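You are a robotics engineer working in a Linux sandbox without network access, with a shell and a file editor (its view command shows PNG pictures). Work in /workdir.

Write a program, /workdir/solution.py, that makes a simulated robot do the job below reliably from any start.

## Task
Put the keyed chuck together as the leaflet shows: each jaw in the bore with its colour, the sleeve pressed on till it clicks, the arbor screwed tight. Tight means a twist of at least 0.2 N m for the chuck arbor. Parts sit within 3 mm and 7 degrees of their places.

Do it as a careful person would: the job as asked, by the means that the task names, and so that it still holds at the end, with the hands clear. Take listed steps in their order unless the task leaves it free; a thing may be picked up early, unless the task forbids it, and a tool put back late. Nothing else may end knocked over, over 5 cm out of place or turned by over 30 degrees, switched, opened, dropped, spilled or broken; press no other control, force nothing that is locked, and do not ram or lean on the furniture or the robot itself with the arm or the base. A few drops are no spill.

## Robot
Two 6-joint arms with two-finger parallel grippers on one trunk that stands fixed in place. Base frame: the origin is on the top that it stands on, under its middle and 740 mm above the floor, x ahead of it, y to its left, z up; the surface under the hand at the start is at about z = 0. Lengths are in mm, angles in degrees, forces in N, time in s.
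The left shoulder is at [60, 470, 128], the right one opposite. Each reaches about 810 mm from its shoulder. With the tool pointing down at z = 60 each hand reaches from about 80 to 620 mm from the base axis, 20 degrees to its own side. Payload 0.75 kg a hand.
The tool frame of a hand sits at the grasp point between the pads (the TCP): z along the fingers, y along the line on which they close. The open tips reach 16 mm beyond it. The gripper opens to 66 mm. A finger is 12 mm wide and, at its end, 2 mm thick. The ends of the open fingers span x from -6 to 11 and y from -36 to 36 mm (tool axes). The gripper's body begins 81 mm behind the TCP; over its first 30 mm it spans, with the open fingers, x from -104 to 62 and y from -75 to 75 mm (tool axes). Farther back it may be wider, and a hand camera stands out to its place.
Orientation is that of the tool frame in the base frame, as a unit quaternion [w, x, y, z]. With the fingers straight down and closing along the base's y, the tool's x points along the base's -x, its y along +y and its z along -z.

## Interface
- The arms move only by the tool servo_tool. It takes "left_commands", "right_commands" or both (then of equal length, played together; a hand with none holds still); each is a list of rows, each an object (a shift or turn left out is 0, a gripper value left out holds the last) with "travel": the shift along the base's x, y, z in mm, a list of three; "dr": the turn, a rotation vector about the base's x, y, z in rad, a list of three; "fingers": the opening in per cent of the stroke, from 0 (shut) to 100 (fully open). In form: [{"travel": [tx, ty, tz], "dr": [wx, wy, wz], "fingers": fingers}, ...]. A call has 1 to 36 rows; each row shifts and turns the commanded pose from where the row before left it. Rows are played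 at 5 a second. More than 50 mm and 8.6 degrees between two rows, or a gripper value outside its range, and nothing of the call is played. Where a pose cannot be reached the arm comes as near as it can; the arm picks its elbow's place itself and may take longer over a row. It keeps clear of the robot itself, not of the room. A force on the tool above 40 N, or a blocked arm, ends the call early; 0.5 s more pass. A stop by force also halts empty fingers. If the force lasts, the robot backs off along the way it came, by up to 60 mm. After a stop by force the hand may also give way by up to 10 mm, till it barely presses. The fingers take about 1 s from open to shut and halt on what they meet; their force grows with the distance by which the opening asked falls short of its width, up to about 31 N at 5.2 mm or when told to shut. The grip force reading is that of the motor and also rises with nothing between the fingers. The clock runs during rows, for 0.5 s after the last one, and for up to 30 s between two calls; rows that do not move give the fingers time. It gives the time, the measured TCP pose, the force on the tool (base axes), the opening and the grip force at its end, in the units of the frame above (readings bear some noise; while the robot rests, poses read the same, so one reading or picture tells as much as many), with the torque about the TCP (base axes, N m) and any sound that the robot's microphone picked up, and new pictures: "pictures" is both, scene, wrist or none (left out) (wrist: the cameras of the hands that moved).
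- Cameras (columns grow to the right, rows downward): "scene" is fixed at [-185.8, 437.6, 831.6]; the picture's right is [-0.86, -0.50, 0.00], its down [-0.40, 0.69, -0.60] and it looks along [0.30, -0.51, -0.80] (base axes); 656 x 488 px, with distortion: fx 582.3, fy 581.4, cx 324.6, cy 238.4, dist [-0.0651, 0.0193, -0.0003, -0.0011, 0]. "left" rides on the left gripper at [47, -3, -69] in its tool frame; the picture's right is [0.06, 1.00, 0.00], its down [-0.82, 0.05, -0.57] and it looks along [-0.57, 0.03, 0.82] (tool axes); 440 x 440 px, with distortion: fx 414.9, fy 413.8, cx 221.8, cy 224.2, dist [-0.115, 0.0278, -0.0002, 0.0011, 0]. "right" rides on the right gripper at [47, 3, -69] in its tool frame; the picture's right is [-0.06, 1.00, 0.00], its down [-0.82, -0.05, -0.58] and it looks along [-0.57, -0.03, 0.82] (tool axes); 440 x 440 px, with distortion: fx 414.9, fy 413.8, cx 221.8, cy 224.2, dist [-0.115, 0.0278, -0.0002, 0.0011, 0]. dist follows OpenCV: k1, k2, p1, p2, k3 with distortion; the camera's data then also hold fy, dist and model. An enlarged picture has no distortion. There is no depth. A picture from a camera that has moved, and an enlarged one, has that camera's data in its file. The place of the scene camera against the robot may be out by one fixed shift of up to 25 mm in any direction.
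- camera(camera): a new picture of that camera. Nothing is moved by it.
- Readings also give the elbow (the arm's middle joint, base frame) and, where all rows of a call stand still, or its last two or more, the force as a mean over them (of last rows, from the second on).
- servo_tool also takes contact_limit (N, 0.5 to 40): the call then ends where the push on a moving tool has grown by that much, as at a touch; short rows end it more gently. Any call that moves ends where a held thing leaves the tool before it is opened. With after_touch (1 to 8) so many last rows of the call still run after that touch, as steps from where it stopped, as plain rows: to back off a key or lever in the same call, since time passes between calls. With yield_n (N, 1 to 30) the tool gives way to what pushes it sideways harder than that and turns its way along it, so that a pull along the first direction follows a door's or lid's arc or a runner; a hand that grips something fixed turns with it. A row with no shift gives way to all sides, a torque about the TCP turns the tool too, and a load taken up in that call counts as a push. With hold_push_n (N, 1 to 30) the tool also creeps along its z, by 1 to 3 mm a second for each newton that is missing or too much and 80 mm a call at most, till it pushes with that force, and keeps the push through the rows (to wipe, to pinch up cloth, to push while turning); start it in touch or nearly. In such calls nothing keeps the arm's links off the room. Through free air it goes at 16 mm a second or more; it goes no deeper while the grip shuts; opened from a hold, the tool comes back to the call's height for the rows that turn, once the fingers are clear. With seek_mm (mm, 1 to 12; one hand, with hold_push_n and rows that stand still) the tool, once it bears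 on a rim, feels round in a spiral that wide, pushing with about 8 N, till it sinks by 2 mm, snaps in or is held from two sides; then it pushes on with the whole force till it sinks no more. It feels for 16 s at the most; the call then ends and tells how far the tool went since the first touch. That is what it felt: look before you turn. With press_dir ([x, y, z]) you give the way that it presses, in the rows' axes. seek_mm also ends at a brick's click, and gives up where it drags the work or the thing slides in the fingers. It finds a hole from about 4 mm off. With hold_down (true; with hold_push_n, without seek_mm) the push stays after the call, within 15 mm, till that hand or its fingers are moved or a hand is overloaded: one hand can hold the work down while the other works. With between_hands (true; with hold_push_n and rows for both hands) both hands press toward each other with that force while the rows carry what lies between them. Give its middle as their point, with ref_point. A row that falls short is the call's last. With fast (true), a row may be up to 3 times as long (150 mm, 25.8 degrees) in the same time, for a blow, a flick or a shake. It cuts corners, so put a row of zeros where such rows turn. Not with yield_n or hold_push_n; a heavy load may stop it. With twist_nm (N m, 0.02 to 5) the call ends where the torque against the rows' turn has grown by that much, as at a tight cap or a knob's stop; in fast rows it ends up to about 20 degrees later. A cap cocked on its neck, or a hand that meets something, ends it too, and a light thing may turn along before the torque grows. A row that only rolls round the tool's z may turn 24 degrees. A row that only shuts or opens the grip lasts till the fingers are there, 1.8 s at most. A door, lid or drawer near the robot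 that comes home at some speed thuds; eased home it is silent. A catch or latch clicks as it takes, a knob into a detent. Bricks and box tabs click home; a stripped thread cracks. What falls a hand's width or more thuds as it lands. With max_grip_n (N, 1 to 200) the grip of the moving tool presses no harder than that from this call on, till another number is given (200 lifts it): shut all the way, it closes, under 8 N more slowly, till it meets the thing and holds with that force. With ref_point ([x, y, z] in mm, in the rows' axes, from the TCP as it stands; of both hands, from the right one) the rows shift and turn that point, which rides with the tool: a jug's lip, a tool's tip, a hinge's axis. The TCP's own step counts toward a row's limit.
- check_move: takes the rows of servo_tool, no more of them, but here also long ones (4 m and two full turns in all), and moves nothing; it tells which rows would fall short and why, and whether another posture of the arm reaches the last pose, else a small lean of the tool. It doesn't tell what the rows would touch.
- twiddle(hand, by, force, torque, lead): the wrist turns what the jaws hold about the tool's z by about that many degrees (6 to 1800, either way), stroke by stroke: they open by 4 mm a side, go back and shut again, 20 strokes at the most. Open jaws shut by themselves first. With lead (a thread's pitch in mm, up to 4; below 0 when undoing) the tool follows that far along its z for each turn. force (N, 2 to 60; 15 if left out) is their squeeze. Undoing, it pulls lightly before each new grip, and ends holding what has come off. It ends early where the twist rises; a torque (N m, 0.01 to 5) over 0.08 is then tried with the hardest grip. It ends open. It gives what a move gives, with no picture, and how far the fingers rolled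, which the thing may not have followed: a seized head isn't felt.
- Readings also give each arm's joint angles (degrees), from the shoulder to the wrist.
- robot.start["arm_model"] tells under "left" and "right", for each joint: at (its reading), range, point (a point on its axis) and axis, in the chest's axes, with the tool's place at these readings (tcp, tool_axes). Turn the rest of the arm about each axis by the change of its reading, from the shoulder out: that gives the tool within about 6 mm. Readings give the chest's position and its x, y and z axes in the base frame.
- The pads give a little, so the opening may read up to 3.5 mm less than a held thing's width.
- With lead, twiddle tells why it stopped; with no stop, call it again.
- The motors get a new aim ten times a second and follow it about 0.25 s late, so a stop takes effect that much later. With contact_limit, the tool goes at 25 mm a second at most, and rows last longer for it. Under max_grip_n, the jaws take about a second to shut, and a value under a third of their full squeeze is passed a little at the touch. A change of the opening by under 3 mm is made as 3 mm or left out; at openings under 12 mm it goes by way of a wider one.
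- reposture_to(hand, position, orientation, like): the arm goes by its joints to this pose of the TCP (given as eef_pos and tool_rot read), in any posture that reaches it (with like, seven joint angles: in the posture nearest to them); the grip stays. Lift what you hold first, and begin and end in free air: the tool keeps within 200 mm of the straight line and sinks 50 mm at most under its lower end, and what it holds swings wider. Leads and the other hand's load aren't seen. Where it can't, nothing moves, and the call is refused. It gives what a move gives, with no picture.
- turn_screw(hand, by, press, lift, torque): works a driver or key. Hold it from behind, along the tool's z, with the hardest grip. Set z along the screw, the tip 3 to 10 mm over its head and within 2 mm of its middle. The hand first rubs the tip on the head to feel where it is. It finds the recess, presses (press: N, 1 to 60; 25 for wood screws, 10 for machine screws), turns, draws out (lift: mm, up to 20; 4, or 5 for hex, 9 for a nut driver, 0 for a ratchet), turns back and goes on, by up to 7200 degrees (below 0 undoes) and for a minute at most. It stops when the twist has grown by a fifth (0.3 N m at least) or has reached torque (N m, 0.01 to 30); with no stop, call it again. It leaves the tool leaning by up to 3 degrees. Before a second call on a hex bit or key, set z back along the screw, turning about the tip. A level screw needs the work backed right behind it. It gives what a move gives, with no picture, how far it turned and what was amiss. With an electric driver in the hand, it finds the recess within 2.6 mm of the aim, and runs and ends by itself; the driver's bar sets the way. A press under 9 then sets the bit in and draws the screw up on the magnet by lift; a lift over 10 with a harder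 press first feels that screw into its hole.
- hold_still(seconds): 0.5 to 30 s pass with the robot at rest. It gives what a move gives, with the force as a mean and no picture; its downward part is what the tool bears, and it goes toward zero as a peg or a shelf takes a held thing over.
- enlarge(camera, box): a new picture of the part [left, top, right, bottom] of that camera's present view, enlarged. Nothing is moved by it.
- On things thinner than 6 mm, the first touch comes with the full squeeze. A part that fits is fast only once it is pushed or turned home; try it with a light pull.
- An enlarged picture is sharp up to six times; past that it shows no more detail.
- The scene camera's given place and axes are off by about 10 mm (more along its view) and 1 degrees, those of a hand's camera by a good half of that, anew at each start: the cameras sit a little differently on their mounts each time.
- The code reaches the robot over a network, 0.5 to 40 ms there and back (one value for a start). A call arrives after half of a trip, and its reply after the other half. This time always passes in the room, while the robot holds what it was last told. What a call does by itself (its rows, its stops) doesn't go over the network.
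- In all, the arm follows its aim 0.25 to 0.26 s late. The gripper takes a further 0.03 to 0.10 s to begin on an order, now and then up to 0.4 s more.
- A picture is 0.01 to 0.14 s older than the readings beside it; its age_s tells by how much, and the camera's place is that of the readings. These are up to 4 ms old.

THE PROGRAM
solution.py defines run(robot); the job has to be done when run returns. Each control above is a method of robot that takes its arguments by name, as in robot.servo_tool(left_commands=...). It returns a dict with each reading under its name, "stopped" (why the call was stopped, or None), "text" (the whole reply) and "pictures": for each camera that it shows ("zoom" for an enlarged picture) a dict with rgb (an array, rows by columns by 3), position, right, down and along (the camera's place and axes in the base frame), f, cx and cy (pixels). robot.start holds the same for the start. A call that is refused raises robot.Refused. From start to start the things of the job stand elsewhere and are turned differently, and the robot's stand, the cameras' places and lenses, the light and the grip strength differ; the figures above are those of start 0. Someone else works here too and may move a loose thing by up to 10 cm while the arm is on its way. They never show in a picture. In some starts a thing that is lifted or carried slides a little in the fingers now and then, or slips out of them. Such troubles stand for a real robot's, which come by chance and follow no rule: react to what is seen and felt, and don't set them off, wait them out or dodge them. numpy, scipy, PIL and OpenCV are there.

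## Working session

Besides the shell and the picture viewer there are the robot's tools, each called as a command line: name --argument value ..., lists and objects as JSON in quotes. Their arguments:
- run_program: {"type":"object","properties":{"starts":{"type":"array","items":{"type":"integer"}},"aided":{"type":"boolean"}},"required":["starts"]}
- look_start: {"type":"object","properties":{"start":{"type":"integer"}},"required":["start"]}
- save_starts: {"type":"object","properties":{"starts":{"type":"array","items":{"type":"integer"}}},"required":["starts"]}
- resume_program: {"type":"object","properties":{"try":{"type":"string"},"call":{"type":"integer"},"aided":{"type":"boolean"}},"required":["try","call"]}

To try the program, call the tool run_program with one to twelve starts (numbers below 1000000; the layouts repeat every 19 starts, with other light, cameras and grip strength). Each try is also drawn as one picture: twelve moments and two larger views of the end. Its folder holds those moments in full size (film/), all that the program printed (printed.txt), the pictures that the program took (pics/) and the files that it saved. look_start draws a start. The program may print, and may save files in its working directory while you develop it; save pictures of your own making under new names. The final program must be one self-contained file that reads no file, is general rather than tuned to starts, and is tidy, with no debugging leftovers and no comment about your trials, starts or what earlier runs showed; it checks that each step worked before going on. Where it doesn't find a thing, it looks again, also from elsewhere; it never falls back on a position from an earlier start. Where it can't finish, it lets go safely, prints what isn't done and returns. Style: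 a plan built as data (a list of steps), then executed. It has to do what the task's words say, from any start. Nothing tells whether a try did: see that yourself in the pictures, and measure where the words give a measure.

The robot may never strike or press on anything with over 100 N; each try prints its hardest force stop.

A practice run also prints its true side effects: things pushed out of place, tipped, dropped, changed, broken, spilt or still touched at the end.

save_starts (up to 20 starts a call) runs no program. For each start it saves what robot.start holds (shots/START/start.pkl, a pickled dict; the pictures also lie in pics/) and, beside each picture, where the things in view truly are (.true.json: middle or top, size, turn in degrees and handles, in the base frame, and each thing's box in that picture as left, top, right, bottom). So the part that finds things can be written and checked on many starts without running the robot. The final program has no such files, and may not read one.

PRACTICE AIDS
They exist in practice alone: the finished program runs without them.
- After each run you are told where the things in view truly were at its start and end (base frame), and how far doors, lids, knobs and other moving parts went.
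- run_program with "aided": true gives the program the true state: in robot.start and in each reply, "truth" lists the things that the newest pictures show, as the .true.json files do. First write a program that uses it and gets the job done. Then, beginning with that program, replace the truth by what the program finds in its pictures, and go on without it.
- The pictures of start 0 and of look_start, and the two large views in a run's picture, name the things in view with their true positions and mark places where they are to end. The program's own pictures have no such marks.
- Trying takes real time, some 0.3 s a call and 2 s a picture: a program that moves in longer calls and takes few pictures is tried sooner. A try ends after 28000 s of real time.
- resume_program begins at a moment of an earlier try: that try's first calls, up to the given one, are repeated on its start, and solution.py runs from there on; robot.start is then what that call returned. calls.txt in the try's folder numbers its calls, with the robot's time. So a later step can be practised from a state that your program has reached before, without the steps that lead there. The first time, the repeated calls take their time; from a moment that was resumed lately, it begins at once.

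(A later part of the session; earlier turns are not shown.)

```bash
cd /workdir && sed -n 1,330p src/h_job.py
```

```text
# ---------------------------------------------------------------- the job


class Job:
    def __init__(self, robot):
        self.hands = {name: Hand(robot, name) for name in SIDES}
        self.calibration = Calibration({name: hand.model for name, hand in self.hands.items()})
        self.world, self.place, self.boards, self.overview, self.done = World(), None, {}, {}, set()

    # ------------------------------------------------------------ getting about

    def go(self, hand, pose, width=None):
        for other in self.hands.values():
            if other is not hand and other.side * other.pose[1, 3] < 370:
                self.park(other)
        hand.play(route(self.world, hand, pose, width))

    def park(self, hand):
        hand.play(route(self.world, hand, overhead(210, 410 * hand.side, 260, 10)), pace=45)

    def look_at(self, hand, target, distance, tilt, unlike=(), skip=()):
        self.go(hand, viewpoint(self.world, hand, target, distance, tilt, unlike, skip), STROKE)
        if hand.width < STROKE - 5:
            hand.spread(STROKE)
        return hand.look()

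    # ------------------------------------------------------------ finding things

    def survey(self):
        """Finds the fingers, the body, the boards and the leaflet, and learns the arms' errors."""
        for hand in self.hands.values():
            hand.play(hand.straight(shift(220, hand.pose[1, 3], 280) @ DOWN, overhead(210, 410 * hand.side, 260, 10), step=40), pace=45)
        for hand in self.hands.values():
            spots = ((110, 320), (195, 300), (195, 170), (100, 170), (190, 20))
            views = self.overview[hand.name] = self.sweep(hand, [(x, y * hand.side) for x, y in spots], 265)
            hand.eye, share = find_fingers([view.picture for view in views], hand.model.mount, hand.width)
            if share < .5:
                raise Trouble('the %s fingers were not made out' % hand.name)
            self.measure(hand)
            self.find_board(hand)
        for hand in self.hands.values():
            self.see_body(self.look_at(hand, apply(self.world.body, 55 * Z), 200, 24, (), [BODY]))
        self.find_leaflet()

    def sweep(self, hand, spots, height):
        """Pictures from above those of the spots that the hand can get to."""
        views = []
        for x, y in spots:
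            poses = np.array([overhead(x + aside, y, height + rise, lean)
                              for rise in (0, 35) for aside in (0, -25, 25, -50, 50) for lean in (35, 26, 16)])
            free = (joint_margin(hand.joints(poses)) > 1) & (self.world.hand_room(poses, hand.width) > 20)
            with contextlib.suppress(Trouble):
                if free.any():
                    self.go(hand, poses[free.argmax()])
                    views.append(hand.look())
        return views

    def measure(self, hand):
        """Learns an arm's errors from several looks at the body."""
        self.place, views = None, []
        if not any(self.see_body(view) is not None for view in self.overviews(hand.name)[::-1]):
            raise Trouble('the chuck body was not found')
        self.find_leaflet()
        for tilt in (24, 36, 24, 36):
            views.append(self.look_at(hand, apply(self.world.body, 55 * Z), 215, tilt, views, [BODY]))
            self.see_body(views[-1])

    def overviews(self, *names):
        return [self.hands[name].place_view(view) for name in names for view in self.overview[name]]

    def find_leaflet(self):
        views = [view for view in self.overviews(*self.overview) if view.pose[0, 3] > 150]
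        match = find_flat(views, LEAFLET, (200, 420, -220, 220), [], range(-130, -49, 2))
        self.world.fixed['leaflet'] = LEAFLET, match.pose

    def find_board(self, hand):
        """Finds the board on a hand's side, which serves as a further landmark."""
        shape, calibration = JAW_BOARD if hand.side > 0 else SLEEVE_BOARD, self.calibration
        board = find_flat(self.overviews(hand.name), shape, (0, 280, *sorted(hand.side * np.array([80, 360]))), [(BODY, self.world.body)])
        if board.share < .45:
            raise Trouble('the board on the %s was not found' % hand.name)
        place = calibration.new_place(board.pose)
        self.boards[hand.name + ' board'] = shape, place
        for view in self.overview[hand.name][:4]:
            hand.place_view(view)
            match = fit([view], shape, view.slide(shape, calibration.pose(place), 20, scales=np.arange(.96, 1.041, .01)), (1.5, 5))
            if match.share > .55:
                calibration.add(calibration.sighting(view, match, place))
        self.update()

    def update(self):
        self.world.move_body(self.calibration.pose(self.place))
        self.world.fixed.update({name: (shape, self.calibration.pose(place)) for name, (shape, place) in self.boards.items()})

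    def body_covers(self, view, pose):
        hand = view.hand
        fitted = [(part.shape, pose @ part.on_body) for part in self.world.parts if part.on_body is not None]
        return fitted + ([(hand.held.shape, view.grip @ hand.hold)] if hand.held else [])

    def see_body(self, view, search=True):
        """The body's pose as a view shows it, or None. What is seen also improves the arm's model."""
        world, calibration, covers, match = self.world, self.calibration, functools.partial(self.body_covers, view), None
        if self.place is not None:
            guess = view.slide(BODY, world.body, 14 if search else 6, covers(world.body))
            match = fit([view], BODY, world.body, (1.5, 4) if search else (.5, 1.2), covers(guess), guess=guess)
        if search and (match is None or match.share < .55 or match.count < 60):
            match = max(filter(None, (match, find_body(view, covers))), key=quality, default=None)
        if match is None or match.share < .45 or match.count < 60 or angle(match.pose[:3, 2], Z) > 12:
            return None
        if self.place is None or calibration.surprise(calibration.sighting(view, match, self.place)) > 9:
            if not search:
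                return None
            self.place = calibration.new_place(match.pose)
        calibration.add(calibration.sighting(view, match, self.place))
        self.update()
        view.hand.place_view(view)
        return fit([view], BODY, world.body, (.15, (.7, .7, .4)), covers(world.body), (4, 3, 2), slop=(.01, .05)).pose

    def seek_body(self, hand):
        """Looks for the body over the middle of the table, best with an empty hand."""
        for other in sorted(self.hands.values(), key=lambda other: (other.held is not None, other is not hand)):
            for y in (0, 70, -70):
                if any(self.see_body(view) is not None for view in self.sweep(other, [(170, y)], 250)):
                    return
        raise Trouble('the chuck body was not found')

    def sight_body(self, hand, goal):
        """Looks at the body with the hand turned as at a pose near it, from where it shows past the hand's load."""
        world, view, options = self.world, copy.copy(self.overview[hand.name][0]), []
        offsets = lattice(*[np.arange(-66, 67, 22)] * 2, (0, 20, 45, 70))
        poses = np.array([shift(offset) @ goal for offset in offsets])
        free = (world.load_room(hand, poses, hand.width) > 9) & (joint_margin(hand.joints(poses)) > 0)
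        for distance, k in sorted(zip(norm(offsets[free], axis=1) / 40, np.flatnonzero(free))):
            if options and min(options)[0] < distance - 6:
                break
            view.grip, view.pose, view.covers = poses[k], poses[k] @ hand.eye, [(fingers_shape(hand.width), poses[k])]
            options.append((distance - min(len(view.outline(BODY, world.body, self.body_covers(view, world.body))) / 40, 6), k))
        if not options:
            raise Trouble('no place from which the %s hand can see the chuck' % hand.name)
        self.go(hand, poses[min(options)[1]])
        view = hand.look()
        if hand.held:
            self.see_hold(hand, view)
        return self.see_body(view)

    def approach(self, hand, goal):
        """Makes sure of the body from near a pose given in its frame; tells whether it stands where it was thought to."""
        before = self.world.body
        if self.sight_body(hand, before @ goal) is None:
            self.seek_body(hand)
            return False
        distance, degrees = gap(self.world.body, before)
        return distance < 8 and degrees < 4

    def scan(self, hand, middle, parts):
        """Looks for parts on the stretch of the table about y = middle. Those made out clearly are placed first."""
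        world = self.world
        views = self.sweep(hand, [(x, middle + hand.side * y) for x, y in ((205, 95), (85, 95), (85, 0), (205, 0), (205, -95), (85, -95))], 170)
        chart = Chart(views, (-70, 330, middle - 205, middle + 205), 1.7, [*world.fixed.values(), (BODY, world.body)])
        for other in world.parts:
            if other.pose is not None:
                chart.forget(apply(other.pose, other.shape.points))
        allowed = world.clearance(np.dstack([chart.grid, np.full(chart.grid.shape[:2], 12)]), JAW_BOARD, SLEEVE_BOARD, *world.parts) > 6
        for least in (.52, .3):
            for part in parts:
                if part.pose is None:
                    merit = functools.partial(world.merit, part)
                    matches = find_part(chart, part.shape, ways_to_lie(part.shape, RESTS[part.kind], 15), world.things(), merit, 4, 7, allowed)
                    matches += [fit(views, part.shape, pose, (3, 2), world.things(), (5, 3, 2)) for pose in world.holders(part)]
                    part.leads = [match.pose for match in sorted(matches, key=merit, reverse=True) if merit(match) > least]
                    if part.leads:
                        part.pose = part.leads.pop(0)
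                        chart.forget(apply(part.pose, part.shape.points))

    def find_parts(self):
        for hand in self.hands.values():
            self.scan(hand, 245 * hand.side, [part for part in self.world.parts if part.side == hand.name])

    def nearer_hand(self, part, y):
        return self.hands[part.side if abs(y) < 110 else 'left' if y > 0 else 'right']

    def locate(self, part):
        """Makes sure of a part's pose; where it is not as expected, the table is searched."""
        stretches = sorted((245, 0, -245), key=lambda y: abs(y - part.last_y))
        for middle in (None, *stretches):
            if middle is not None:
                self.scan(self.nearer_hand(part, middle), middle, [part])
            while part.pose is not None:
                if self.examine(self.nearer_hand(part, part.middle()[1]), part):
                    part.last_y, part.leads = part.middle()[1], []
                    return
                part.pose = part.leads.pop(0) if part.leads else None
        raise Trouble('the %s was not found' % part.name)

    def examine(self, hand, part):
        """Takes two close looks at where a part is thought to be; tells whether it is there."""
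        world, middle, views = self.world, part.middle(), []
        for tilt in (12, 36):
            views.append(self.look_at(hand, middle, 165, tilt, views, [part.shape]))
        covers, merit = world.things(part), functools.partial(world.merit, part)
        chart = Chart(views, (middle[0] - 55, middle[0] + 55, middle[1] - 55, middle[1] + 55), 1)
        near = norm(chart.grid - middle[:2], axis=2) < 22
        matches = find_part(chart, part.shape, [[part.pose]], covers, merit, 1, 1, near)
        if part.kind == 'half' or max(map(merit, matches), default=0) < .6:
            matches += find_part(chart, part.shape, ways_to_lie(part.shape, RESTS[part.kind], 12), covers, merit, 2, 10, near)
        matches = [match for match in matches if merit(match) > .42]
        if matches:
            part.pose = world.grounded(part, max(matches, key=merit).pose)
        return bool(matches)

    # ------------------------------------------------------------ taking a part

    def pick(self, hand, part, grasp, grip):
        """Takes a part and lifts it."""
        hold = inv(grip) @ part.pose
        self.go(hand, grip @ shift(0, 0, -30), opening(grasp.width))
        hand.spread(opening(grasp.width))
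        view, covers = hand.look(), self.world.things(part)
        match = fit([view], part.shape, part.pose, (1.5, 1.5), covers, (6, 4, 3, 2), slop=(.01, .05),
                    guess=view.slide(part.shape, part.pose, 16, covers))
        if quality(match) < .35 or gap(match.pose, part.pose)[0] > 8:
            raise Trouble('the %s is no longer where it was' % part.name)
        grip = hand.reachable(match.pose @ inv(hold))
        hand.play(hand.straight(grip @ shift(0, 0, -14)), pace=12)
        hand.settle(grip @ shift(0, 0, -14), within=1.5)
        hand.play(hand.straight(grip), pace=6)
        hand.settle(grip, within=1.1, weights=(1, 1, 1))
        hand.squeeze(part.force)
        if not grasp.width - 5 < hand.width < grasp.width + 2:
            hand.spread(opening(grasp.width))
            self.withdraw(hand)
            raise Trouble('the fingers did not close properly on the %s' % part.name)
        hold = inv(hand.pose) @ match.pose
        hand.take(part, grasp, shift(0, apply(inv(grip) @ match.pose, grasp.site)[1] - apply(hold, grasp.site)[1], 0) @ hold)
        rise = part.pose[:3, 2] * 34 if part.kind in ('jaw', 'arbor') and part.pose[2, 2] > .9 else 22 * Z
        part.pose = part.on_body = part.seat = None
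        hand.play(hand.straight(hand.reachable(shift(rise) @ hand.pose)), pace=8)
        self.see_hold(hand, hand.look())

    def see_hold(self, hand, view):
        """Finds how the part lies between the fingers."""
        part, grip = hand.held, view.grip
        if hand.lost_hold():
            raise Trouble('the %s slipped out of the fingers' % part.name)
        settings = dict(reaches=(8, 5, 3, 2), axes=grip[:3, :3], slop=(.01, .05))
        match = fit([view], part.shape, grip @ hand.first_hold, ((1.5, 4, 1.5), (1.5, 1, 1)), guess=grip @ hand.hold, **settings)
        if match.share < .9 * hand.clarity:
            site = apply(hand.hold, hand.grasp.site)
            guesses = [grip @ shift(x, 0, z) @ turn(Y, pitch, site) @ hand.hold for x, z, pitch in lattice((-3, 0, 3), (-3, 0, 3, 6), (-10, 0, 10))]
            rough = max((fit([view], part.shape, guess, ((1, 6, 1), (3, .5, 3)), **settings) for guess in guesses), key=quality)
            if rough.share > match.share + .08:
                match, hand.first_hold = rough, inv(grip) @ rough.pose
        if quality(match) > .3:
            hand.hold, hand.clarity = inv(grip) @ match.pose, match.share

    # ------------------------------------------------------------ bringing it to the chuck

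    def present(self, hand, part):
        """Chooses a seat for the held part and brings the part before it; returns the part's spin."""
        world = self.world
        for _ in range(4):
            cost, [(seat, spin)] = seat_costs(world, hand, part, [hand.grasp._replace(pose=inv(hand.hold))], -1.4)
            if cost[0] >= NEVER / 9:
                raise Trouble('the %s cannot be fitted as it is held' % part.name)
            if self.approach(hand, seat @ part.way[0] @ spin @ inv(hand.hold)):
                break
        else:
            raise Trouble('the chuck body does not keep still')
        part.seat = seat
        self.go(hand, world.body @ seat @ part.way[0] @ spin @ inv(hand.hold))
        return spin

    def aim(self, hand, body, pose, within):
        """Brings the held part to a pose in the body's frame and looks; returns the body's pose as it shows from there."""
        goal = body @ pose @ inv(hand.hold)
        if gap(goal, hand.pose)[0] > 4:
            hand.play(hand.straight(goal), pace=8)
        hand.settle(goal, hand.hold[:3, 3], within)
        view = hand.look()
        self.see_hold(hand, view)
        seen = self.see_body(view, search=False)
        return body if seen is None else seen

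    def slide_in(self, hand, near, home, force, short=2):
        """Moves the held part along a line in short steps, pushing where it is held up; tells whether it got through."""
        point, length = hand.hold[:3, 3], gap(near, home)[0]
        way = unit(apply(home, point) - apply(near, point))
        for gone in np.r_[np.arange(7, length - 2, 7), length]:
            goal = blend(near, home, gone / length)
            for push in (0, force / 2, force):
                hand.play(hand.straight(goal, step=3), pace=3, touching=True, push=(push * way, point))
                if hand.miss(goal, point) @ way < 2:
                    break
            else:
                break
        through = hand.miss(home, point) @ way < short
        hand.relax()
        return through

    def lower(self, hand, part):
        """Brings the held part onto its seat."""
        spin, body = self.present(hand, part), self.world.body
        far, near, home = (part.seat @ offset @ spin for offset in part.way)
        body = self.aim(hand, body, far, 2)
        for nudge in ((0, 0), (0, 0), (1, 0), (-.5, .9), (-.5, -.9), (-1.4, 0), (.7, -1.2), (.7, 1.2)):
            body = self.aim(hand, body, near, 1.5)
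            start, goal = (shift(*nudge, 0) @ body @ pose @ inv(hand.hold) for pose in (near, home))
            hand.settle(start, hand.hold[:3, 3], part.play, weights=(1, 1, .3))
            if self.slide_in(hand, start, goal, part.push, part.short):
                return
        raise Trouble('the %s does not go into its place' % part.name)

    def let_go(self, hand):
        part, pose = hand.held, hand.pose @ hand.hold
        hand.spread(min(hand.grasp.width + 7, STROKE))
        hand.held, part.pose = None, pose
        self.withdraw(hand)

    def withdraw(self, hand):
        """Draws the fingers back along themselves, as far as the arm reaches."""
        path = [np.clip(q, JOINT_LOW - 1, JOINT_HIGH + 1) for q in hand.straight(hand.pose @ shift(0, 0, -30))]
        hand.play(path, pace=10)

    def set_down(self, hand, rests):
        """Lays the held part down in the best of these poses."""
        part, world = hand.held, self.world
        options = [reach_costs(world, hand, part, rest, [hand.grasp._replace(pose=inv(hand.hold))], -1.4) for rest in rests]
        cost, grip = min(((cost[0], grips[0]) for cost, grips in options), key=lambda option: option[0])
```

```bash
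cd /workdir && sed -n 331,640p src/h_job.py
```

```text
        if cost >= NEVER / 9:
            raise Trouble('the %s cannot be laid down as it is held' % part.name)
        rest = grip @ hand.hold
        lift = shift(0, 0, 30 if part.kind in ('jaw', 'arbor') and rest[2, 2] > .9 else 14)
        self.go(hand, hand.reachable(lift @ grip))
        self.see_hold(hand, hand.look())
        grip = hand.reachable(rest @ inv(hand.hold))
        hand.settle(hand.reachable(lift @ grip), hand.hold[:3, 3], 1.2)
        self.slide_in(hand, hand.pose, shift(0, 0, -1) @ grip, 3)
        self.let_go(hand)
        part.pose = rest

    def install(self, name):
        """Brings a loose part onto its seat, by way of other resting places if need be, and makes sure of it there."""
        world, part = self.world, self.world.part(name)
        if part.on_body is None or not self.seated(part):
            if part.kind == 'half' and all(half.on_body is None for half in world.halves()):
                choose_nut_seats(world, self.hands)
            for _ in range(4):
                if part.on_body is None:
                    self.locate(part)
                move = best_move(world, self.hands.values(), part)
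                self.pick(move.hand, part, move.grasp, move.grip)
                if move.rest is None:
                    break
                self.set_down(move.hand, [move.rest])
            else:
                raise Trouble('the %s does not come to lie so that it can be fitted' % name)
            self.lower(move.hand, part)
            part.on_body = part.seat
            self.let_go(move.hand)
            if not self.seated(part):
                raise Trouble('the %s does not sit in its place' % name)

    # ------------------------------------------------------------ work at the chuck

    def hand_at_chuck(self):
        return min(self.hands.values(), key=lambda hand: norm(hand.pose[:3, 3] - self.world.body[:3, 3]))

    def inspect(self, *parts):
        """Finds how parts sit on the chuck; one that is not there has to be fetched anew."""
        world, hand, views = self.world, self.hand_at_chuck(), []
        world.move_body(world.body)
        target = np.mean([part.middle() for part in parts], 0)
        target[2] = apply(parts[0].pose, parts[0].shape.points)[:, 2].max() - 25 * (parts[0].kind == 'arbor')
        for tilt in (24, 40):
            views.append(self.look_at(hand, target, 155, tilt, views, [part.shape for part in parts]))
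            if self.see_body(views[-1]) is None and len(views) == 1:
                self.seek_body(hand)
                raise Trouble('the chuck body was not where it had been')
        views = [hand.place_view(view) for view in views]
        for part in parts:
            offsets = [blend(np.eye(4), part.way[1], share) @ turn(Z, yaw) for share in np.arange(0, .9, .1 + .1 * (part.kind != 'jaw'))
                       for yaw in ((0,) if part.shape.round else (0, -12, 12))]
            guesses = [part.pose] + [world.body @ part.seat @ offset for offset in offsets]
            match = max((fit(views, part.shape, guess, (4, 2.5), world.things(part), (6, 4, 3, 2)) for guess in guesses), key=quality)
            part.pose, part.on_body = match.pose, inv(world.body) @ match.pose
            if quality(match) < .3:
                part.pose, part.on_body, part.seat, part.last_y = None, None, None, world.body[1, 3]
                self.done.discard(part.name)
                raise Trouble('the %s is not on the chuck' % part.name)

    def seated(self, part):
        """Whether a part sits well enough for the next step; a jaw or the ring that hangs is pressed down."""
        distance, degrees = {'jaw': (2.5, 7), 'half': (9, 20), 'sleeve': (11, 8), 'ring': (1.8, 5), 'arbor': (10, 7)}[part.kind]
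        for _ in range(2):
            self.inspect(part)
            if part.astray()[0] < distance and part.astray()[1] < degrees:
                if part.kind in ('jaw', 'ring'):
                    part.on_body = part.seat
                return True
            if part.kind not in ('jaw', 'ring') or part.astray()[1] > 12 or norm((inv(part.seat) @ part.on_body)[:2, 3]) > 3:
                break
            self.press(part, 2 if part.kind == 'jaw' else 22, 8)
        return False

    def come_to(self, hand, pose, width):
        """Brings the empty fingers to a pose in the body's frame; returns the body's pose as it shows from there."""
        for _ in range(3):
            before = self.world.body
            self.go(hand, before @ pose @ shift(0, 0, -25), width)
            hand.spread(width)
            body = self.see_body(hand.look())
            if body is None and not self.approach(hand, pose @ shift(0, 0, -25)):
                continue
            if gap(self.world.body, before)[0] < 5 and gap(self.world.body, before)[1] < 4:
                if body is None:
                    body = self.world.body
                    self.go(hand, body @ pose @ shift(0, 0, -25))
                hand.play(hand.straight(body @ pose), pace=6)
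                hand.settle(body @ pose, within=1, weights=(1, 1, .7))
                return body
        raise Trouble('the chuck body does not keep still')

    def press(self, part, width, force):
        """Pushes on the top of a part on the chuck with both fingertips, ever harder, till it snaps or the force is reached."""
        world, hand = self.world, self.hand_at_chuck()
        top = part.on_body @ shift(0, 0, part.shape.points[:, 2].max() + 6)
        poses = np.array([top @ turn(Z, spin) @ turn(Y, lean) @ DOWN @ shift(np.clip(-lean / 3, -5, 5), 0, -TIP)
                          for spin, lean in lattice(range(0, 360, 15), range(-40, 41, 5))])
        cost = 3 * (1 + poses[:, 2, 2]) + np.abs(hand.joints(world.body @ poses) - hand.q).max(1) / 90
        for offset in (shift(-10 * top[:3, 2]) @ poses, poses @ shift(0, 0, -25)):
            cost += pose_costs(world, hand, world.body @ offset, (width,), part, need=-1)
        if cost.min() >= NEVER / 9:
            raise Trouble('the %s cannot be pressed' % part.name)
        body = self.come_to(hand, poses[cost.argmin()], width)
        pose, way, hand.heard = body @ poses[cost.argmin()], -(body @ top)[:3, 2], ''
        for push in np.r_[4, 4, 4, 4, np.arange(8, force + 1, 4)]:
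            goal = shift(way * (-hand.miss(pose, TIP * Z) @ way)) @ pose
            if not hand.play([hand.joints(goal)], touching=True, push=(push * way, TIP * Z)) or 'snap' in hand.heard:
                break
        hand.relax()
        hand.play(hand.straight(pose), pace=6)
        return 'snap' in hand.heard

    def close_nut(self):
        """Squeezes the halves together round the jaws and turns their split to where the leaflet shows it."""
        world, halves = self.world, self.world.halves()
        if world.part('sleeve').on_body is not None:
            return
        for attempt in range(6):
            self.inspect(*halves)
            for half in halves:
                if angle(half.on_body[:3, 2], Z) > 8 or half.on_body[2, 3] > COLLAR + 3:
                    self.done.discard(half.name)
                    raise Trouble('the %s does not lie on the collar' % half.name)
            yaws = wrap(np.array([heading(half.on_body[:3, 0]) for half in halves]), 180)
            yaw = yaws[0] + wrap(yaws[1] - yaws[0], 180) / 2
            apart = norm(halves[0].on_body[:2, 3] - halves[1].on_body[:2, 3])
            if attempt and abs(yaw) < 2.5 + attempt / 2 and apart < 1.6 + attempt / 4:
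                for half in halves:
                    half.on_body = half.seat
                return
            sweep = -yaw * (abs(yaw) > 1.5)
            centre = shift(0, 0, COLLAR + 6) @ turn(Z, yaw)
            hand, grips = best_orbit(world, self.hands, world.body @ centre, 12.5, (STROKE, 52), halves, [(sweep, 0), (sweep / 2, 5), (0, 20)],
                                     lambda azimuths: (wrap(azimuths - 90, 180) / 25) ** 2 + NEVER * (np.abs(wrap(azimuths - 90, 180)) > 52))
            body = self.come_to(hand, centre @ grips[0], STROKE)
            hand.squeeze(10)
            if sweep:
                hand.play([hand.joints(body @ centre @ grip) for grip in grips[1:]], pace=20, touching=True, twist_nm=.4)
                hand.relax()
            hand.spread(62)
            self.withdraw(hand)
            turned = heading((grips[-1] @ inv(grips[0]))[:3, 0])
            for half in halves:
                half.on_body = half.seat = min(nut_seats(yaw + turned), key=lambda seat: gap(seat, turn(Z, turned) @ half.on_body)[1])
                half.seats = nut_seats(yaw + turned)
        raise Trouble('the nut does not close')

    def click_sleeve(self):
        """Presses the sleeve on till it clicks."""
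        sleeve = self.world.part('sleeve')
        clicked = any('snap' in hand.heard for hand in self.hands.values())
        for _ in range(3):
            clicked = clicked or self.press(sleeve, 38, 32)
            self.inspect(sleeve)
            if clicked:
                break
        if sleeve.astray()[0] > 2.5:
            self.done.discard(sleeve.name)
            raise Trouble('the sleeve does not go home')
        if not clicked:
            print('the sleeve was pressed fully down, but no click was heard')
        sleeve.on_body = sleeve.seat

    def screw(self, turns):
        """Turns the arbor in, stroke by stroke, by so many turns or till it resists twice running; tells whether it did."""
        world, arbor, stops = self.world, self.world.part('arbor'), 0
        height = arbor.on_body[2, 3]
        hand, grips = best_orbit(world, self.hands, world.body @ shift(0, 0, height + 23.5), 9, (38, 26), [arbor],
                                 [(-sweep, 600 / sweep) for sweep in range(40, 171, 10)])
        sweep = abs(wrap(heading((grips[0] @ inv(grips[-1]))[:3, 0])))
        axis = self.come_to(hand, shift(0, 0, height + 23.5) @ grips[0], 38)
        for stroke in range(1 + int(turns * 360 / sweep)):
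            if stroke % 5 == 4 or stops:
                view = hand.look()
                match = fit([view], ARBOR, axis @ shift(0, 0, height), (.3, (2, 2, .7)), world.things(arbor), slop=(.01, .05))
                if quality(match) > .3:
                    axis = shift(*(match.pose - axis)[:2, 3], 0) @ axis
            poses = axis @ shift(0, 0, height + 23.5) @ grips
            hand.settle(poses[0], (0, 0, 9), 1.6, weights=(1, 1, .8))
            hand.squeeze(200)
            if not 22 < hand.width < 28:
                raise Trouble('the fingers did not close properly on the arbor')
            path = [hand.joints(pose) for pose in poses]
            hand.play(path[1:], pace=42, touching=True, push=(-3 * Z, 9 * Z), twist_nm=.33)
            stops = stops + 1 if 'torque' in (hand.reply['stopped'] or '') else 0
            reached = int(np.argmin([gap(pose, hand.pose)[1] for pose in poses]))
            height = max(height - PITCH * sweep / 360 * reached / (len(poses) - 1), arbor.seat[2, 3])
            arbor.on_body = shift(0, 0, height)
            hand.spread(38)
            hand.play(path[:max(reached, 1)][::-1], pace=42)
            if stops == 2:
                break
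        world.move_body(world.body)
        self.withdraw(hand)
        return stops == 2

    def tighten_arbor(self):
        """Screws the arbor down till it resists, or till the fingers have slipped on it at their hardest grip."""
        arbor, tight = self.world.part('arbor'), False
        for _ in range(6):
            self.inspect(arbor)
            if arbor.astray()[1] > 7:
                self.done.discard(arbor.name)
                raise Trouble('the arbor stands askew')
            thread = max(arbor.on_body[2, 3] - arbor.seat[2, 3], 0)
            if thread < 1.5 and tight:
                return
            tight = self.screw(thread / PITCH + 1.3) or thread < 1.5
        raise Trouble('the arbor does not screw in')

    # ------------------------------------------------------------ after trouble

    def recover(self):
        """Leaves both hands empty and free, with what they held laid down."""
        for hand in self.hands.values():
            hand.balks.append(hand.q)
            hand.relax()
            part = hand.held
            if part and hand.lost_hold():
                hand.held, part.seat, part.last_y = None, None, hand.pose[1, 3]
            elif part:
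                part.seat = None
                self.put_away(hand)
            elif hand.reply[hand.name + '_grip_force'] > 4:
                hand.spread(min(hand.width + 12, STROKE))

    def put_away(self, hand):
        """Lays the held part down wherever it can go: in a holder, flat, or else just as it is held."""
        world, part = self.world, hand.held
        pose = hand.pose @ hand.hold
        if norm(pose[:2, 3] - world.body[:2, 3]) < 40 and world.load_room(hand, hand.pose[None], hand.width)[0] < 5:
            self.slide_in(hand, hand.pose, hand.reachable(shift(25 * pose[:3, 2]) @ hand.pose), 6)
        taken = [other.pose for other in world.parts if other.pose is not None]
        holders = [holder for holder in world.holders(part) if all(gap(holder, other)[0] > 15 for other in taken)]
        try:
            self.set_down(hand, holders[:3 * (part.kind == 'jaw')] + resting_places(world, hand, part))
        except Trouble:
            if hand.held is None or hand.lost_hold():
                raise
            spot = world.free_spot(hand.side, part)
            poses = [turn(Y, lean) @ DOWN @ hand.hold for lean in range(-40, 41, 20)]
            self.set_down(hand, [shift(spot - (*apply(pose, part.shape.middle)[:2], apply(pose, part.shape.points)[:, 2].min())) @ pose for pose in poses])


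# ---------------------------------------------------------------- the plan

Step = collections.namedtuple('Step', 'name action arguments relies_on', defaults=[(), None])

PLAN = [
    Step('survey of the table', Job.survey),
    Step('search for the parts', Job.find_parts),
    *(Step(name, Job.install, [name]) for name in ('red jaw', 'yellow jaw', 'blue jaw', 'first nut half', 'second nut half')),
    Step('closing of the nut', Job.close_nut),
    Step('sleeve', Job.install, ['sleeve'], 'closing of the nut'),
    Step('click of the sleeve', Job.click_sleeve),
    Step('back ring', Job.install, ['back ring']),
    Step('arbor', Job.install, ['arbor']),
    Step('tightening of the arbor', Job.tighten_arbor),
]
TRIES = 7


def execute(job, robot):
    """Works off the plan; after trouble, it goes on with the first step that is not, or no longer, done."""
    setbacks = collections.Counter()
    while len(job.done) < len(PLAN) and max(setbacks.values(), default=0) < TRIES:
        step = next(step for step in PLAN if step.name not in job.done)
        try:
            step.action(job, *step.arguments)
            job.done.add(step.name)
        except (Trouble, robot.Refused) as trouble:
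            print('%s: %s' % (step.name, trouble))
            setbacks[step.name] += 1
            job.done.discard(step.relies_on)
            for _ in range(3):
                with contextlib.suppress(Trouble, robot.Refused):
                    job.recover()
                    break


def run(robot):
    job = Job(robot)
    execute(job, robot)
    for hand in job.hands.values():
        with contextlib.suppress(Trouble, robot.Refused):
            if hand.held:
                job.let_go(hand)
            job.park(hand)
    missing = [step.name for step in PLAN if step.name not in job.done]
    print('not done: ' + ', '.join(missing) if missing else 'the chuck is assembled')
```

```bash
cd /workdir && cat devrun.py full.py off.py held.py t.py s show.py ed.py build.py tools.py
```

```text
"dev wrapper: tracing, overlays, checkpoints"
import sys,os,time,pickle,traceback,re
sys.path.insert(0,'/workdir')
import lib
from tools import *
T0=time.time()
class S: f=None;calls=0;nv=0;robot=None;truth=None;clock=0;job=None;cpu=0
def log(*a):
    print(f'[{S.calls} {S.clock:.0f}s]',*[f'{x:.2f}' if isinstance(x,float) else x for x in a],file=S.f,flush=True)
class Tap:
    def __init__(s,robot): s.r=robot;s.start=robot.start;s.Refused=robot.Refused
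    def __getattr__(s,k):
        f=getattr(s.r,k)
        def g(**kw):
            r=f(**kw);S.calls+=1;S.clock=r.get('clock',S.clock)
            if r.get('truth'): S.truth=r['truth']
            if k not in('camera','enlarge'):
                x=[l[:260] for l in r['text'].split('\n') if not re.match('(left_|right_|chest|clock|right joints|left joints|stops so far|stopped in)',l)]
                if x or r['stopped']: log('  !!',r['stopped'] or '',*x)
            return r
        return g
def tr(name,truth=None): return [t for t in (truth or S.truth or []) if name in t['name']]
def pp(p): return f'{p[:3,3].round(1)} t{angle(p[:3,2],Z):.0f}@{heading(p[:3,2]):.0f} x{heading(p[:3,0]):.0f}' if p is not None else 'None'
def gp(p): return f'{p[:3,3].round(1)} lean{angle(p[:3,2],-Z):.0f}@{heading(-p[:3,2]):.0f} y{heading(p[:3,1]):.0f}'
def tb(t):
    b=tr('chuck body')
    if not b: return str(t['centre'])
    return f"{apply(turn(Z,-b[0]['yaw']),np.array(t['centre'])-np.r_[b[0]['centre'][:2],0]).round(1)} y{wrap(t['yaw']-b[0]['yaw']):.0f} t{t.get('tilt',0):.0f}"
def wrapm(cls,name,after=None,before=None):
    f=getattr(cls,name)
    def g(*a,**k):
        if before: before(*a,**k)
        r=f(*a,**k)
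        if after: after(r,*a,**k)
        return r
    setattr(cls,name,g)
def nm(shape):
    for n in('BODY','HALF','SLEEVE','RING','ARBOR','LEAFLET','JAW_BOARD','SLEEVE_BOARD'):
        v=getattr(lib,n)
        if v.reach==shape.reach and len(v.curves)==len(shape.curves): return n
    return 'JAW' if shape.skin else 'FING'
def keep(view,*a,**k):
    S.nv+=1;view.n=S.nv;view.call=S.calls
    pickle.dump(dict(pic=view.picture,q=view.q,hand=view.hand.name,width=view.width,pose=view.pose,grip=view.grip,truth=S.truth,call=S.calls),open(f'v{S.nv:03d}.pkl','wb'))
FITS=[];SENDS=[]
def fitted(m,views,shape,pose,*a,**k):
    who=sys._getframe(2).f_code.co_name
    if who.startswith('find') or who[0]=='<' or who=='scan': return
    note(m,views,shape,pose,who)
def note(m,views,shape,pose,who):
    d=apply(m.pose,shape.middle)-apply(pose,shape.middle)
    log(f'   fit {who} {nm(shape)} v{[v.n for v in views]} sh{m.share:.2f} p{m.paint:.2f} n{m.count} d{d.round(1)} r{np.degrees(rotvec(m.pose@inv(pose))).round(1)}')
    for v in views: FITS.append((v.n,nm(shape),inv(v.pose)@m.pose,who))
    pickle.dump(FITS,open('fits.pkl','wb'))
def found(ms,chart,shape,poses,covers,merit,*a,**k):
    views=chart.views
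    log('   found',nm(shape),*[f'{merit(m):.2f} {apply(m.pose,shape.middle).round()} t{angle(m.pose[:3,2],Z):.0f};' for m in ms[:3]])
    if ms:
        for v in views: FITS.append((v.n,nm(shape),inv(v.pose)@ms[0].pose,'find'))
        pickle.dump(FITS,open('fits.pkl','wb'))
def install():
    wrapm(lib.Hand,'look',keep);wrapm(lib,'fit',fitted);wrapm(lib,'find_part',found)
    wrapm(lib,'find_flat',lambda m,views,shape,*a:log('flat',nm(shape),m.share,pp(m.pose)))
    wrapm(lib,'find_fingers',lambda r,p,mount,w:log('fingers',r[1],step_of(r[0]@inv(mount))*[57,57,57,1,1,1]))
    wrapm(lib,'find_body',lambda m,v,*a:log('   find_body',v.n,m and f'{m.share:.2f} {pp(m.pose)}'))
    wrapm(lib.Calibration,'surprise',lambda r,*a:log('   surprise',r) if r>4 else 0)
    wrapm(lib.Calibration,'new_place',lambda r,c,p:log('   new place',r,pp(p)))
    def b(h,pose,point=(0,0,10),*a,**k): S.m0=h.miss(pose,point);S.c0=S.calls
    wrapm(lib.Hand,'settle',lambda r,h,pose,point=(0,0,10),*a,**k:log('   settle',S.m0.round(1),'->',h.miss(pose,point).round(1),f'{gap(pose,h.pose)[1]:.1f}deg in',S.calls-S.c0),b)
    wrapm(lib.Hand,'squeeze',lambda r,h,f:log('   squeezed',h.width,h.reply[h.name+'_grip_force'],gp(h.pose),'q',h.q.round()))
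    for n in [n for n in vars(lib.Job) if n[0]!='_' and n not in('go','park','look_at','overviews','see_body','see_hold','find_leaflet','update','withdraw','nearer_hand','sweep','body_covers','sight_body','aim','present','approach','examine','slide_in')]:
        wrapm(lib.Job,n,None,lambda j,*a,n=n,**k:log(n,*[getattr(x,'name','') for x in a],f'cpu{time.process_time():.0f}'))
    def sb(h,commands,*a,**k): S.q0=h.q.copy();S.u0=h.slack.copy()
    def sa(r,h,commands,*a,**k):
        if len(commands):
            SENDS.append(dict(h=h.name,q0=S.q0,u0=S.u0,cmd=np.array(commands),q=h.q.copy(),ok=r,who=sys._getframe(3).f_code.co_name,call=S.calls,J=np.delete(h.reply[h.name+'_joint angles'],2),P=lib.read_pose(h.reply,h.name),F=h.reply[h.name+'_contact_force'],T=h.reply[h.name+'_ft_torque']));pickle.dump(SENDS,open('sends.pkl','wb'))
    wrapm(lib.Hand,'send',sa,sb)
    wrapm(lib.Job,'slide_in',lambda r,j,h,near,home,f,*a:log('   slide_in',r,h.miss(home,h.hold[:3,3]).round(1),f'{gap(home,h.pose)[1]:.1f}deg'))
    def T(self,*a): Exception.__init__(self,*a);log('TROUBLE',*a)
    lib.Trouble.__init__=T
    def stepwrap(step):
        def action(job,*a):
            log('STEP',step.name,f'real{time.time()-T0:.0f}');checkpoint(job,str(S.calls));getattr(job,step.action.__name__)(*a)
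        return step._replace(action=action)
    lib.PLAN[:]=[stepwrap(s) for s in lib.PLAN]
    def mv(m,w,hs,part): log('   MOVE',f'{m.cost:.1f}',m.hand.name,gp(m.grip),'w',m.grasp.width,'rest',pp(m.rest),'from',pp(part.pose))
    wrapm(lib,'best_move',mv)
    wrapm(lib,'choose_nut_seats',lambda r,w,h:log('   nut yaw',heading(w.halves()[0].seats[0][:3,0])))
    wrapm(lib,'best_orbit',lambda r,w,hs,c,*a:log('   orbit',r[0].name,gp(c@r[1][0]),'..',gp(c@r[1][-1])))
    wrapm(lib.Job,'inspect',lambda r,j,*ps:[log('   ASTRAY',p.name,*map(float,p.astray()),pp(p.on_body),'true',*[tb(t) for t in tr(TN[p.name])]) for p in ps])
    wrapm(lib.Job,'press',lambda r,*a:log('   pressed',r))
    wrapm(lib.Job,'screw',lambda r,*a:log('   screwed',r))
    wrapm(lib.Job,'__init__',lambda r,j,*a:setattr(S,'job',j))
def begin(robot):
    S.f=open('out.txt','w');S.truth=S.truth0=robot.start.get('truth');install();S.robot=Tap(robot);return S.robot
class P(pickle.Pickler):
    def persistent_id(s,o):
        if o is S.robot: return 'robot'
        for n in('BODY','HALF','SLEEVE','RING','ARBOR','LEAFLET','JAW_BOARD','SLEEVE_BOARD'):
            if o is getattr(lib,n): return n
    def reducer_override(s,o):
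        if isinstance(o,lib.View): return mkview,({k:v for k,v in vars(o).items() if k not in('tone','facing','paints','hand')},),{'hand':o.hand}
        if isinstance(o,lib.Lathe): return lib.Lathe,(o.profile,o.cut)
        return NotImplemented
def mkview(d):
    v=lib.View(d['picture'],d['pose']);v.__dict__.update(d);return v
class AnyGrasp:
    def __new__(c,*a): return lib.Grasp(*a) if len(a)==len(lib.Grasp._fields) else lib.Grasp(*[None]*len(lib.Grasp._fields))
class U(pickle.Unpickler):
    def find_class(s,m,n):
        if n=='Grasp': return AnyGrasp
        return super().find_class(m,n)
    def persistent_load(s,p): return S.robot if p=='robot' else getattr(lib,p)
def checkpoint(job,name):
    for vs in job.overview.values():
        for v in vs: v.__dict__.pop('facing',0);v.__dict__.pop('paints',0)
    P(open(f'ck_{name}.pkl','wb')).dump((job,S.calls,S.nv));log('CHECKPOINT',name)
def restore(path):
    job,S.calls,S.nv=U(open('/workdir/runs/'+path,'rb')).load()
    for old,new in zip(job.world.parts,lib.make_parts()):
        for k in('shape','grasps','way','force','spins','play','push','short'): setattr(old,k,getattr(new,k))
        for k,v in vars(new).items(): old.__dict__.setdefault(k,v)
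    for h in job.hands.values(): h.read(S.robot.start)
    S.job=job
    return job
TN={'red jaw':'red chuck jaw','yellow jaw':'yellow chuck jaw','blue jaw':'blue chuck jaw','first nut half':'split nut half','second nut half':'split nut half','sleeve':'knurled sleeve','back ring':'back ring','arbor':'chuck arbor'}
def seed(job,truth):
    "rough poses from the truth"
    for p in job.world.parts:
        t=tr(TN[p.name],truth)[-1 if 'second' in p.name else 0]
        b=tr('jaw board' if p.side=='left' else 'sleeve board',truth)[0];off=job.world.fixed[p.side+' board'][1][:2,3]-b['centre'][:2]
        R=turn(Z,t['yaw'])@turn(X,t['tilt'])
        p.pose=shift(np.r_[off,0]+t['centre'])@R@shift(-p.shape.middle)
def guard(f):
    def run(robot):
        try: f(begin(robot))
        except Exception:
            log(traceback.format_exc());print(traceback.format_exc()[-120:])
            if S.job: checkpoint(S.job,'fail')
        log('end real',time.time()-T0,'cpu',time.process_time())
    return run

def resume(path,robot):
    job=restore(path);J=lib.Job;lib.Job=lambda r:job
    for n,v in vars(J).items():
        if n[0]!='_': setattr(lib.Job,n,v)
    lib.run(robot)
import sys; sys.path.insert(0,'/workdir')
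from devrun import *
@guard
def run(robot): lib.run(robot)
import sys; sys.path.insert(0,'/workdir')
from devrun import *
class FakeRobot:
    Refused=Exception
def offline(path):
    S.robot=FakeRobot();S.f=sys.stdout
    job,S.calls,S.nv=U(open('/workdir/runs/'+path,'rb')).load()
    for old,new in zip(job.world.parts,lib.make_parts()):
        for k in('shape','grasps','way','force','spins','play','push','short'): setattr(old,k,getattr(new,k))
        for k,v in vars(new).items(): old.__dict__.setdefault(k,v)
    return job
from tools import *
def held(*runs):
    "views with a part in the hand: (run,n,shape name,colour,view,logged hold,first hold)"
    out=[]
    for r in runs:
      for run in sorted(glob.glob('/workdir/runs/'+r+'*')):
        F=load(run+'/fits.pkl');first=None;txt=open(run+'/out.txt').read().split('\n')
        import re
        name={};cur=None
        for l in txt:
            m=re.search(r'\] pick \w+ (\w+)',l)
            if m: cur=m.group(1)
            m=re.search(r'fit see_hold \w+ v\[(\d+)\]',l)
            if m: name[int(m.group(1))]=cur
        for n,s,p,w in F:
            if w=='pick': first=None
            if w=='see_hold':
                d=load(f'{run}/v{n:03d}.pkl');v=View(d['pic'],d['pose']);v.grip=d['grip'];v.width=d['width'];v.covers=[(fingers_shape(d['width']),d['grip'])];v.truth=d['truth']
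                h=inv(v.grip)@v.pose@p;first=h if first is None else first
                out.append((os.path.basename(run),n,s,name[n],v,h,first))
    return out
def shp(s,c): return jaw_shape(c) if s=='JAW' else getattr(sys.modules['lib'],s)
def crop(v,items,sc=2.6,at=None,size=260):
    im=overlay(v,items,sc);u=np.int32(np.clip(v.project(at)*sc-size/2,0,440*sc-size));return im[u[1]:u[1]+size,u[0]:u[0]+size].copy()
if __name__=='__main__':
    ims=[];seen=set()
    for r,n,s,c,v,h,f in held('043'):
        if s=='JAW' and not np.allclose(h,f) and (r,c) not in seen:
            seen.add((r,c));P=v.grip@h;sl=angle(v.pose[:3,3]-apply(P,(0,0,46)),P[:3,2])
            ims.append(label(crop(v,[],2,apply(P,(0,0,35)),300),f'{r[9:]} {n} slant{sl:.0f}'))
    sheet(ims,6)
from held import *
site={'JAW':(0,0,49),'HALF':(2.5,0,6),'SLEEVE':(0,0,26),'RING':(0,0,2.5),'ARBOR':(0,0,22)}
rng=np.random.default_rng(0);ims=[]
for r,n,s,c,v,h,f in held('043','041_start12'):
    if s not in sys.argv[1:]: continue
    sh=shp(s,c);t=time.time()
    loc=fit_hold(v,sh,f,((1.5,4,1.5),(1.5,1,1)))
    p=shift(rng.uniform(-5,5),0,rng.uniform(-12,2))@turn(Y,rng.uniform(-15,15),apply(f,site[s]))@f
    g=find_hold(v,sh,p,site[s]);d=inv(v.grip)@g.pose;L=inv(v.grip)@loc.pose
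    tip=apply(d,(0,0,0))-apply(L,(0,0,0));dz=(inv(L)@d)[:3,3]
    bad=norm(dz[:2])>1.8 or abs(dz[2])>3 or angle(d[:3,2],L[:3,2])>4
    if bad or evidence(g)>evidence(loc)+6:
        print(r[9:],n,s,f'loc {evidence(loc):.0f} sh{loc.share:.2f} p{loc.paint:.2f} n{loc.count} | glob {evidence(g):.0f} sh{g.share:.2f} p{g.paint:.2f} n{g.count}',dz.round(1),f'{angle(d[:3,2],L[:3,2]):.0f}deg {time.time()-t:.1f}s')
        ims.append(label(crop(v,[(sh,g.pose)],2 if s=='JAW' else .8,apply(g.pose,sh.middle if s!='JAW' else (0,0,38)),260),f'{r[9:]} {n}'))
if ims: sheet(ims[:28],7)
#!/bin/bash
# s RUN : key lines
for d in runs/$1*; do echo "== $d"; grep -n "${2:-STEP\|TROUBLE\|MOVE\|ASTRAY\|!!\|orbit\|nut yaw\|pressed\|screwed\|slide_in\|end real\|Error}" $d/out.txt | cut -c1-${W:-200}; done
"show.py run n n n : views with the fits laid over; suffix z = zoom on fit, r = raw"
from tools import *
import lib,glob
run='/workdir/runs/'+sys.argv[1] if os.path.exists('/workdir/runs/'+sys.argv[1]) else glob.glob('/workdir/runs/'+sys.argv[1]+'*')[0]
F=load(run+'/fits.pkl') if os.path.exists(run+'/fits.pkl') else [];ims=[]
for a in sys.argv[2:]:
    n=int(a.rstrip('zr'));d=load(f'{run}/v{n:03d}.pkl');v=View(d['pic'],d['pose']);v.covers=[(fingers_shape(d['width']),d['grip'])]
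    it={}
    for k,s,p,w in F:
        if k==n: it[s if s not in('JAW','HALF') else s+w+str((p[:3,3]/8).round())]=(jaw_shape('red') if s=='JAW' else getattr(lib,s),v.pose@p)
    it=list(it.values());sc=2.5 if 'z' in a else 1
    im=overlay(v,[] if 'r' in a else it,sc)
    if 'z' in a:
        small=sorted(it,key=lambda x:x[0].reach)
        u=v.project(apply(small[0][1],small[0][0].middle)) if it else np.array([220,220]);u=np.int32(np.clip(u*sc-220,0,440*sc-440));im=im[u[1]:u[1]+440,u[0]:u[0]+440].copy()
    ims.append(label(im,a))
sheet(ims,min(len(ims),3))
def sub(f,a,b,n=1):
    f=f if '/' in f or not f[1]=='_' else '/workdir/src/'+f
    s=open(f).read();assert s.count(a)>=1,(f,'missing',a[:80]);assert n==0 or s.count(a)==n,(f,s.count(a),a[:80]);open(f,'w').write(s.replace(a,b))
def between(f,a,b,new):
    f=f if '/' in f or not f[1]=='_' else '/workdir/src/'+f
    s=open(f).read();i=s.index(a);j=s.index(b,i+1) if b else len(s);open(f,'w').write(s[:i]+new+s[j:])
import glob,sys
src=''.join(open(f).read() for f in sorted(glob.glob('/workdir/src/[a-z]_*.py')))
open('/workdir/lib.py','w').write(src)
if len(sys.argv)>1: open('/workdir/solution.py','w').write(src)
import pickle,glob,time,os,sys
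from lib import *
np.set_printoptions(suppress=True,precision=2,linewidth=200)
def Rq(q): return Rotation.from_quat([q[1],q[2],q[3],q[0]]).as_matrix()
def campose(p): return frame(np.array([p['right'],p['down'],p['along']]).T,p['position'])
def load(f): return pickle.load(open(f,'rb'))
def overlay(view,items,sc=1.,im=None):
    im=cv2.resize(view.rgb,None,fx=sc,fy=sc,interpolation=cv2.INTER_CUBIC) if im is None else im
    for i,(shape,pose) in enumerate(items):
        e=view.outline(shape,pose,[x for x in items if x[1] is not pose])
        for u in (view.project(apply(pose,e[:,:3]))+.5)*sc-.5: cv2.circle(im,tuple(np.int32(u*16)),12,[(0,255,0),(255,0,255),(0,255,255),(255,0,0)][i%4],-1,cv2.LINE_AA,4)
    return im
def label(im,t):
    cv2.putText(im,t,(3,14),0,.45,(0,0,0),3);cv2.putText(im,t,(3,14),0,.45,(255,255,255),1);return im
def sheet(ims,cols,fn='/workdir/tmp/a.png'):
    h=max(i.shape[0] for i in ims);w=max(i.shape[1] for i in ims)
    W=np.zeros((h*((len(ims)+cols-1)//cols),w*cols,3),np.uint8)
    for i,m in enumerate(ims): W[i//cols*h:,i%cols*w:][:m.shape[0],:m.shape[1]]=m
    cv2.imwrite(fn,W[...,::-1])
```

```bash
cd /workdir && python build.py && python held.py
```

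```text
(no output)
```

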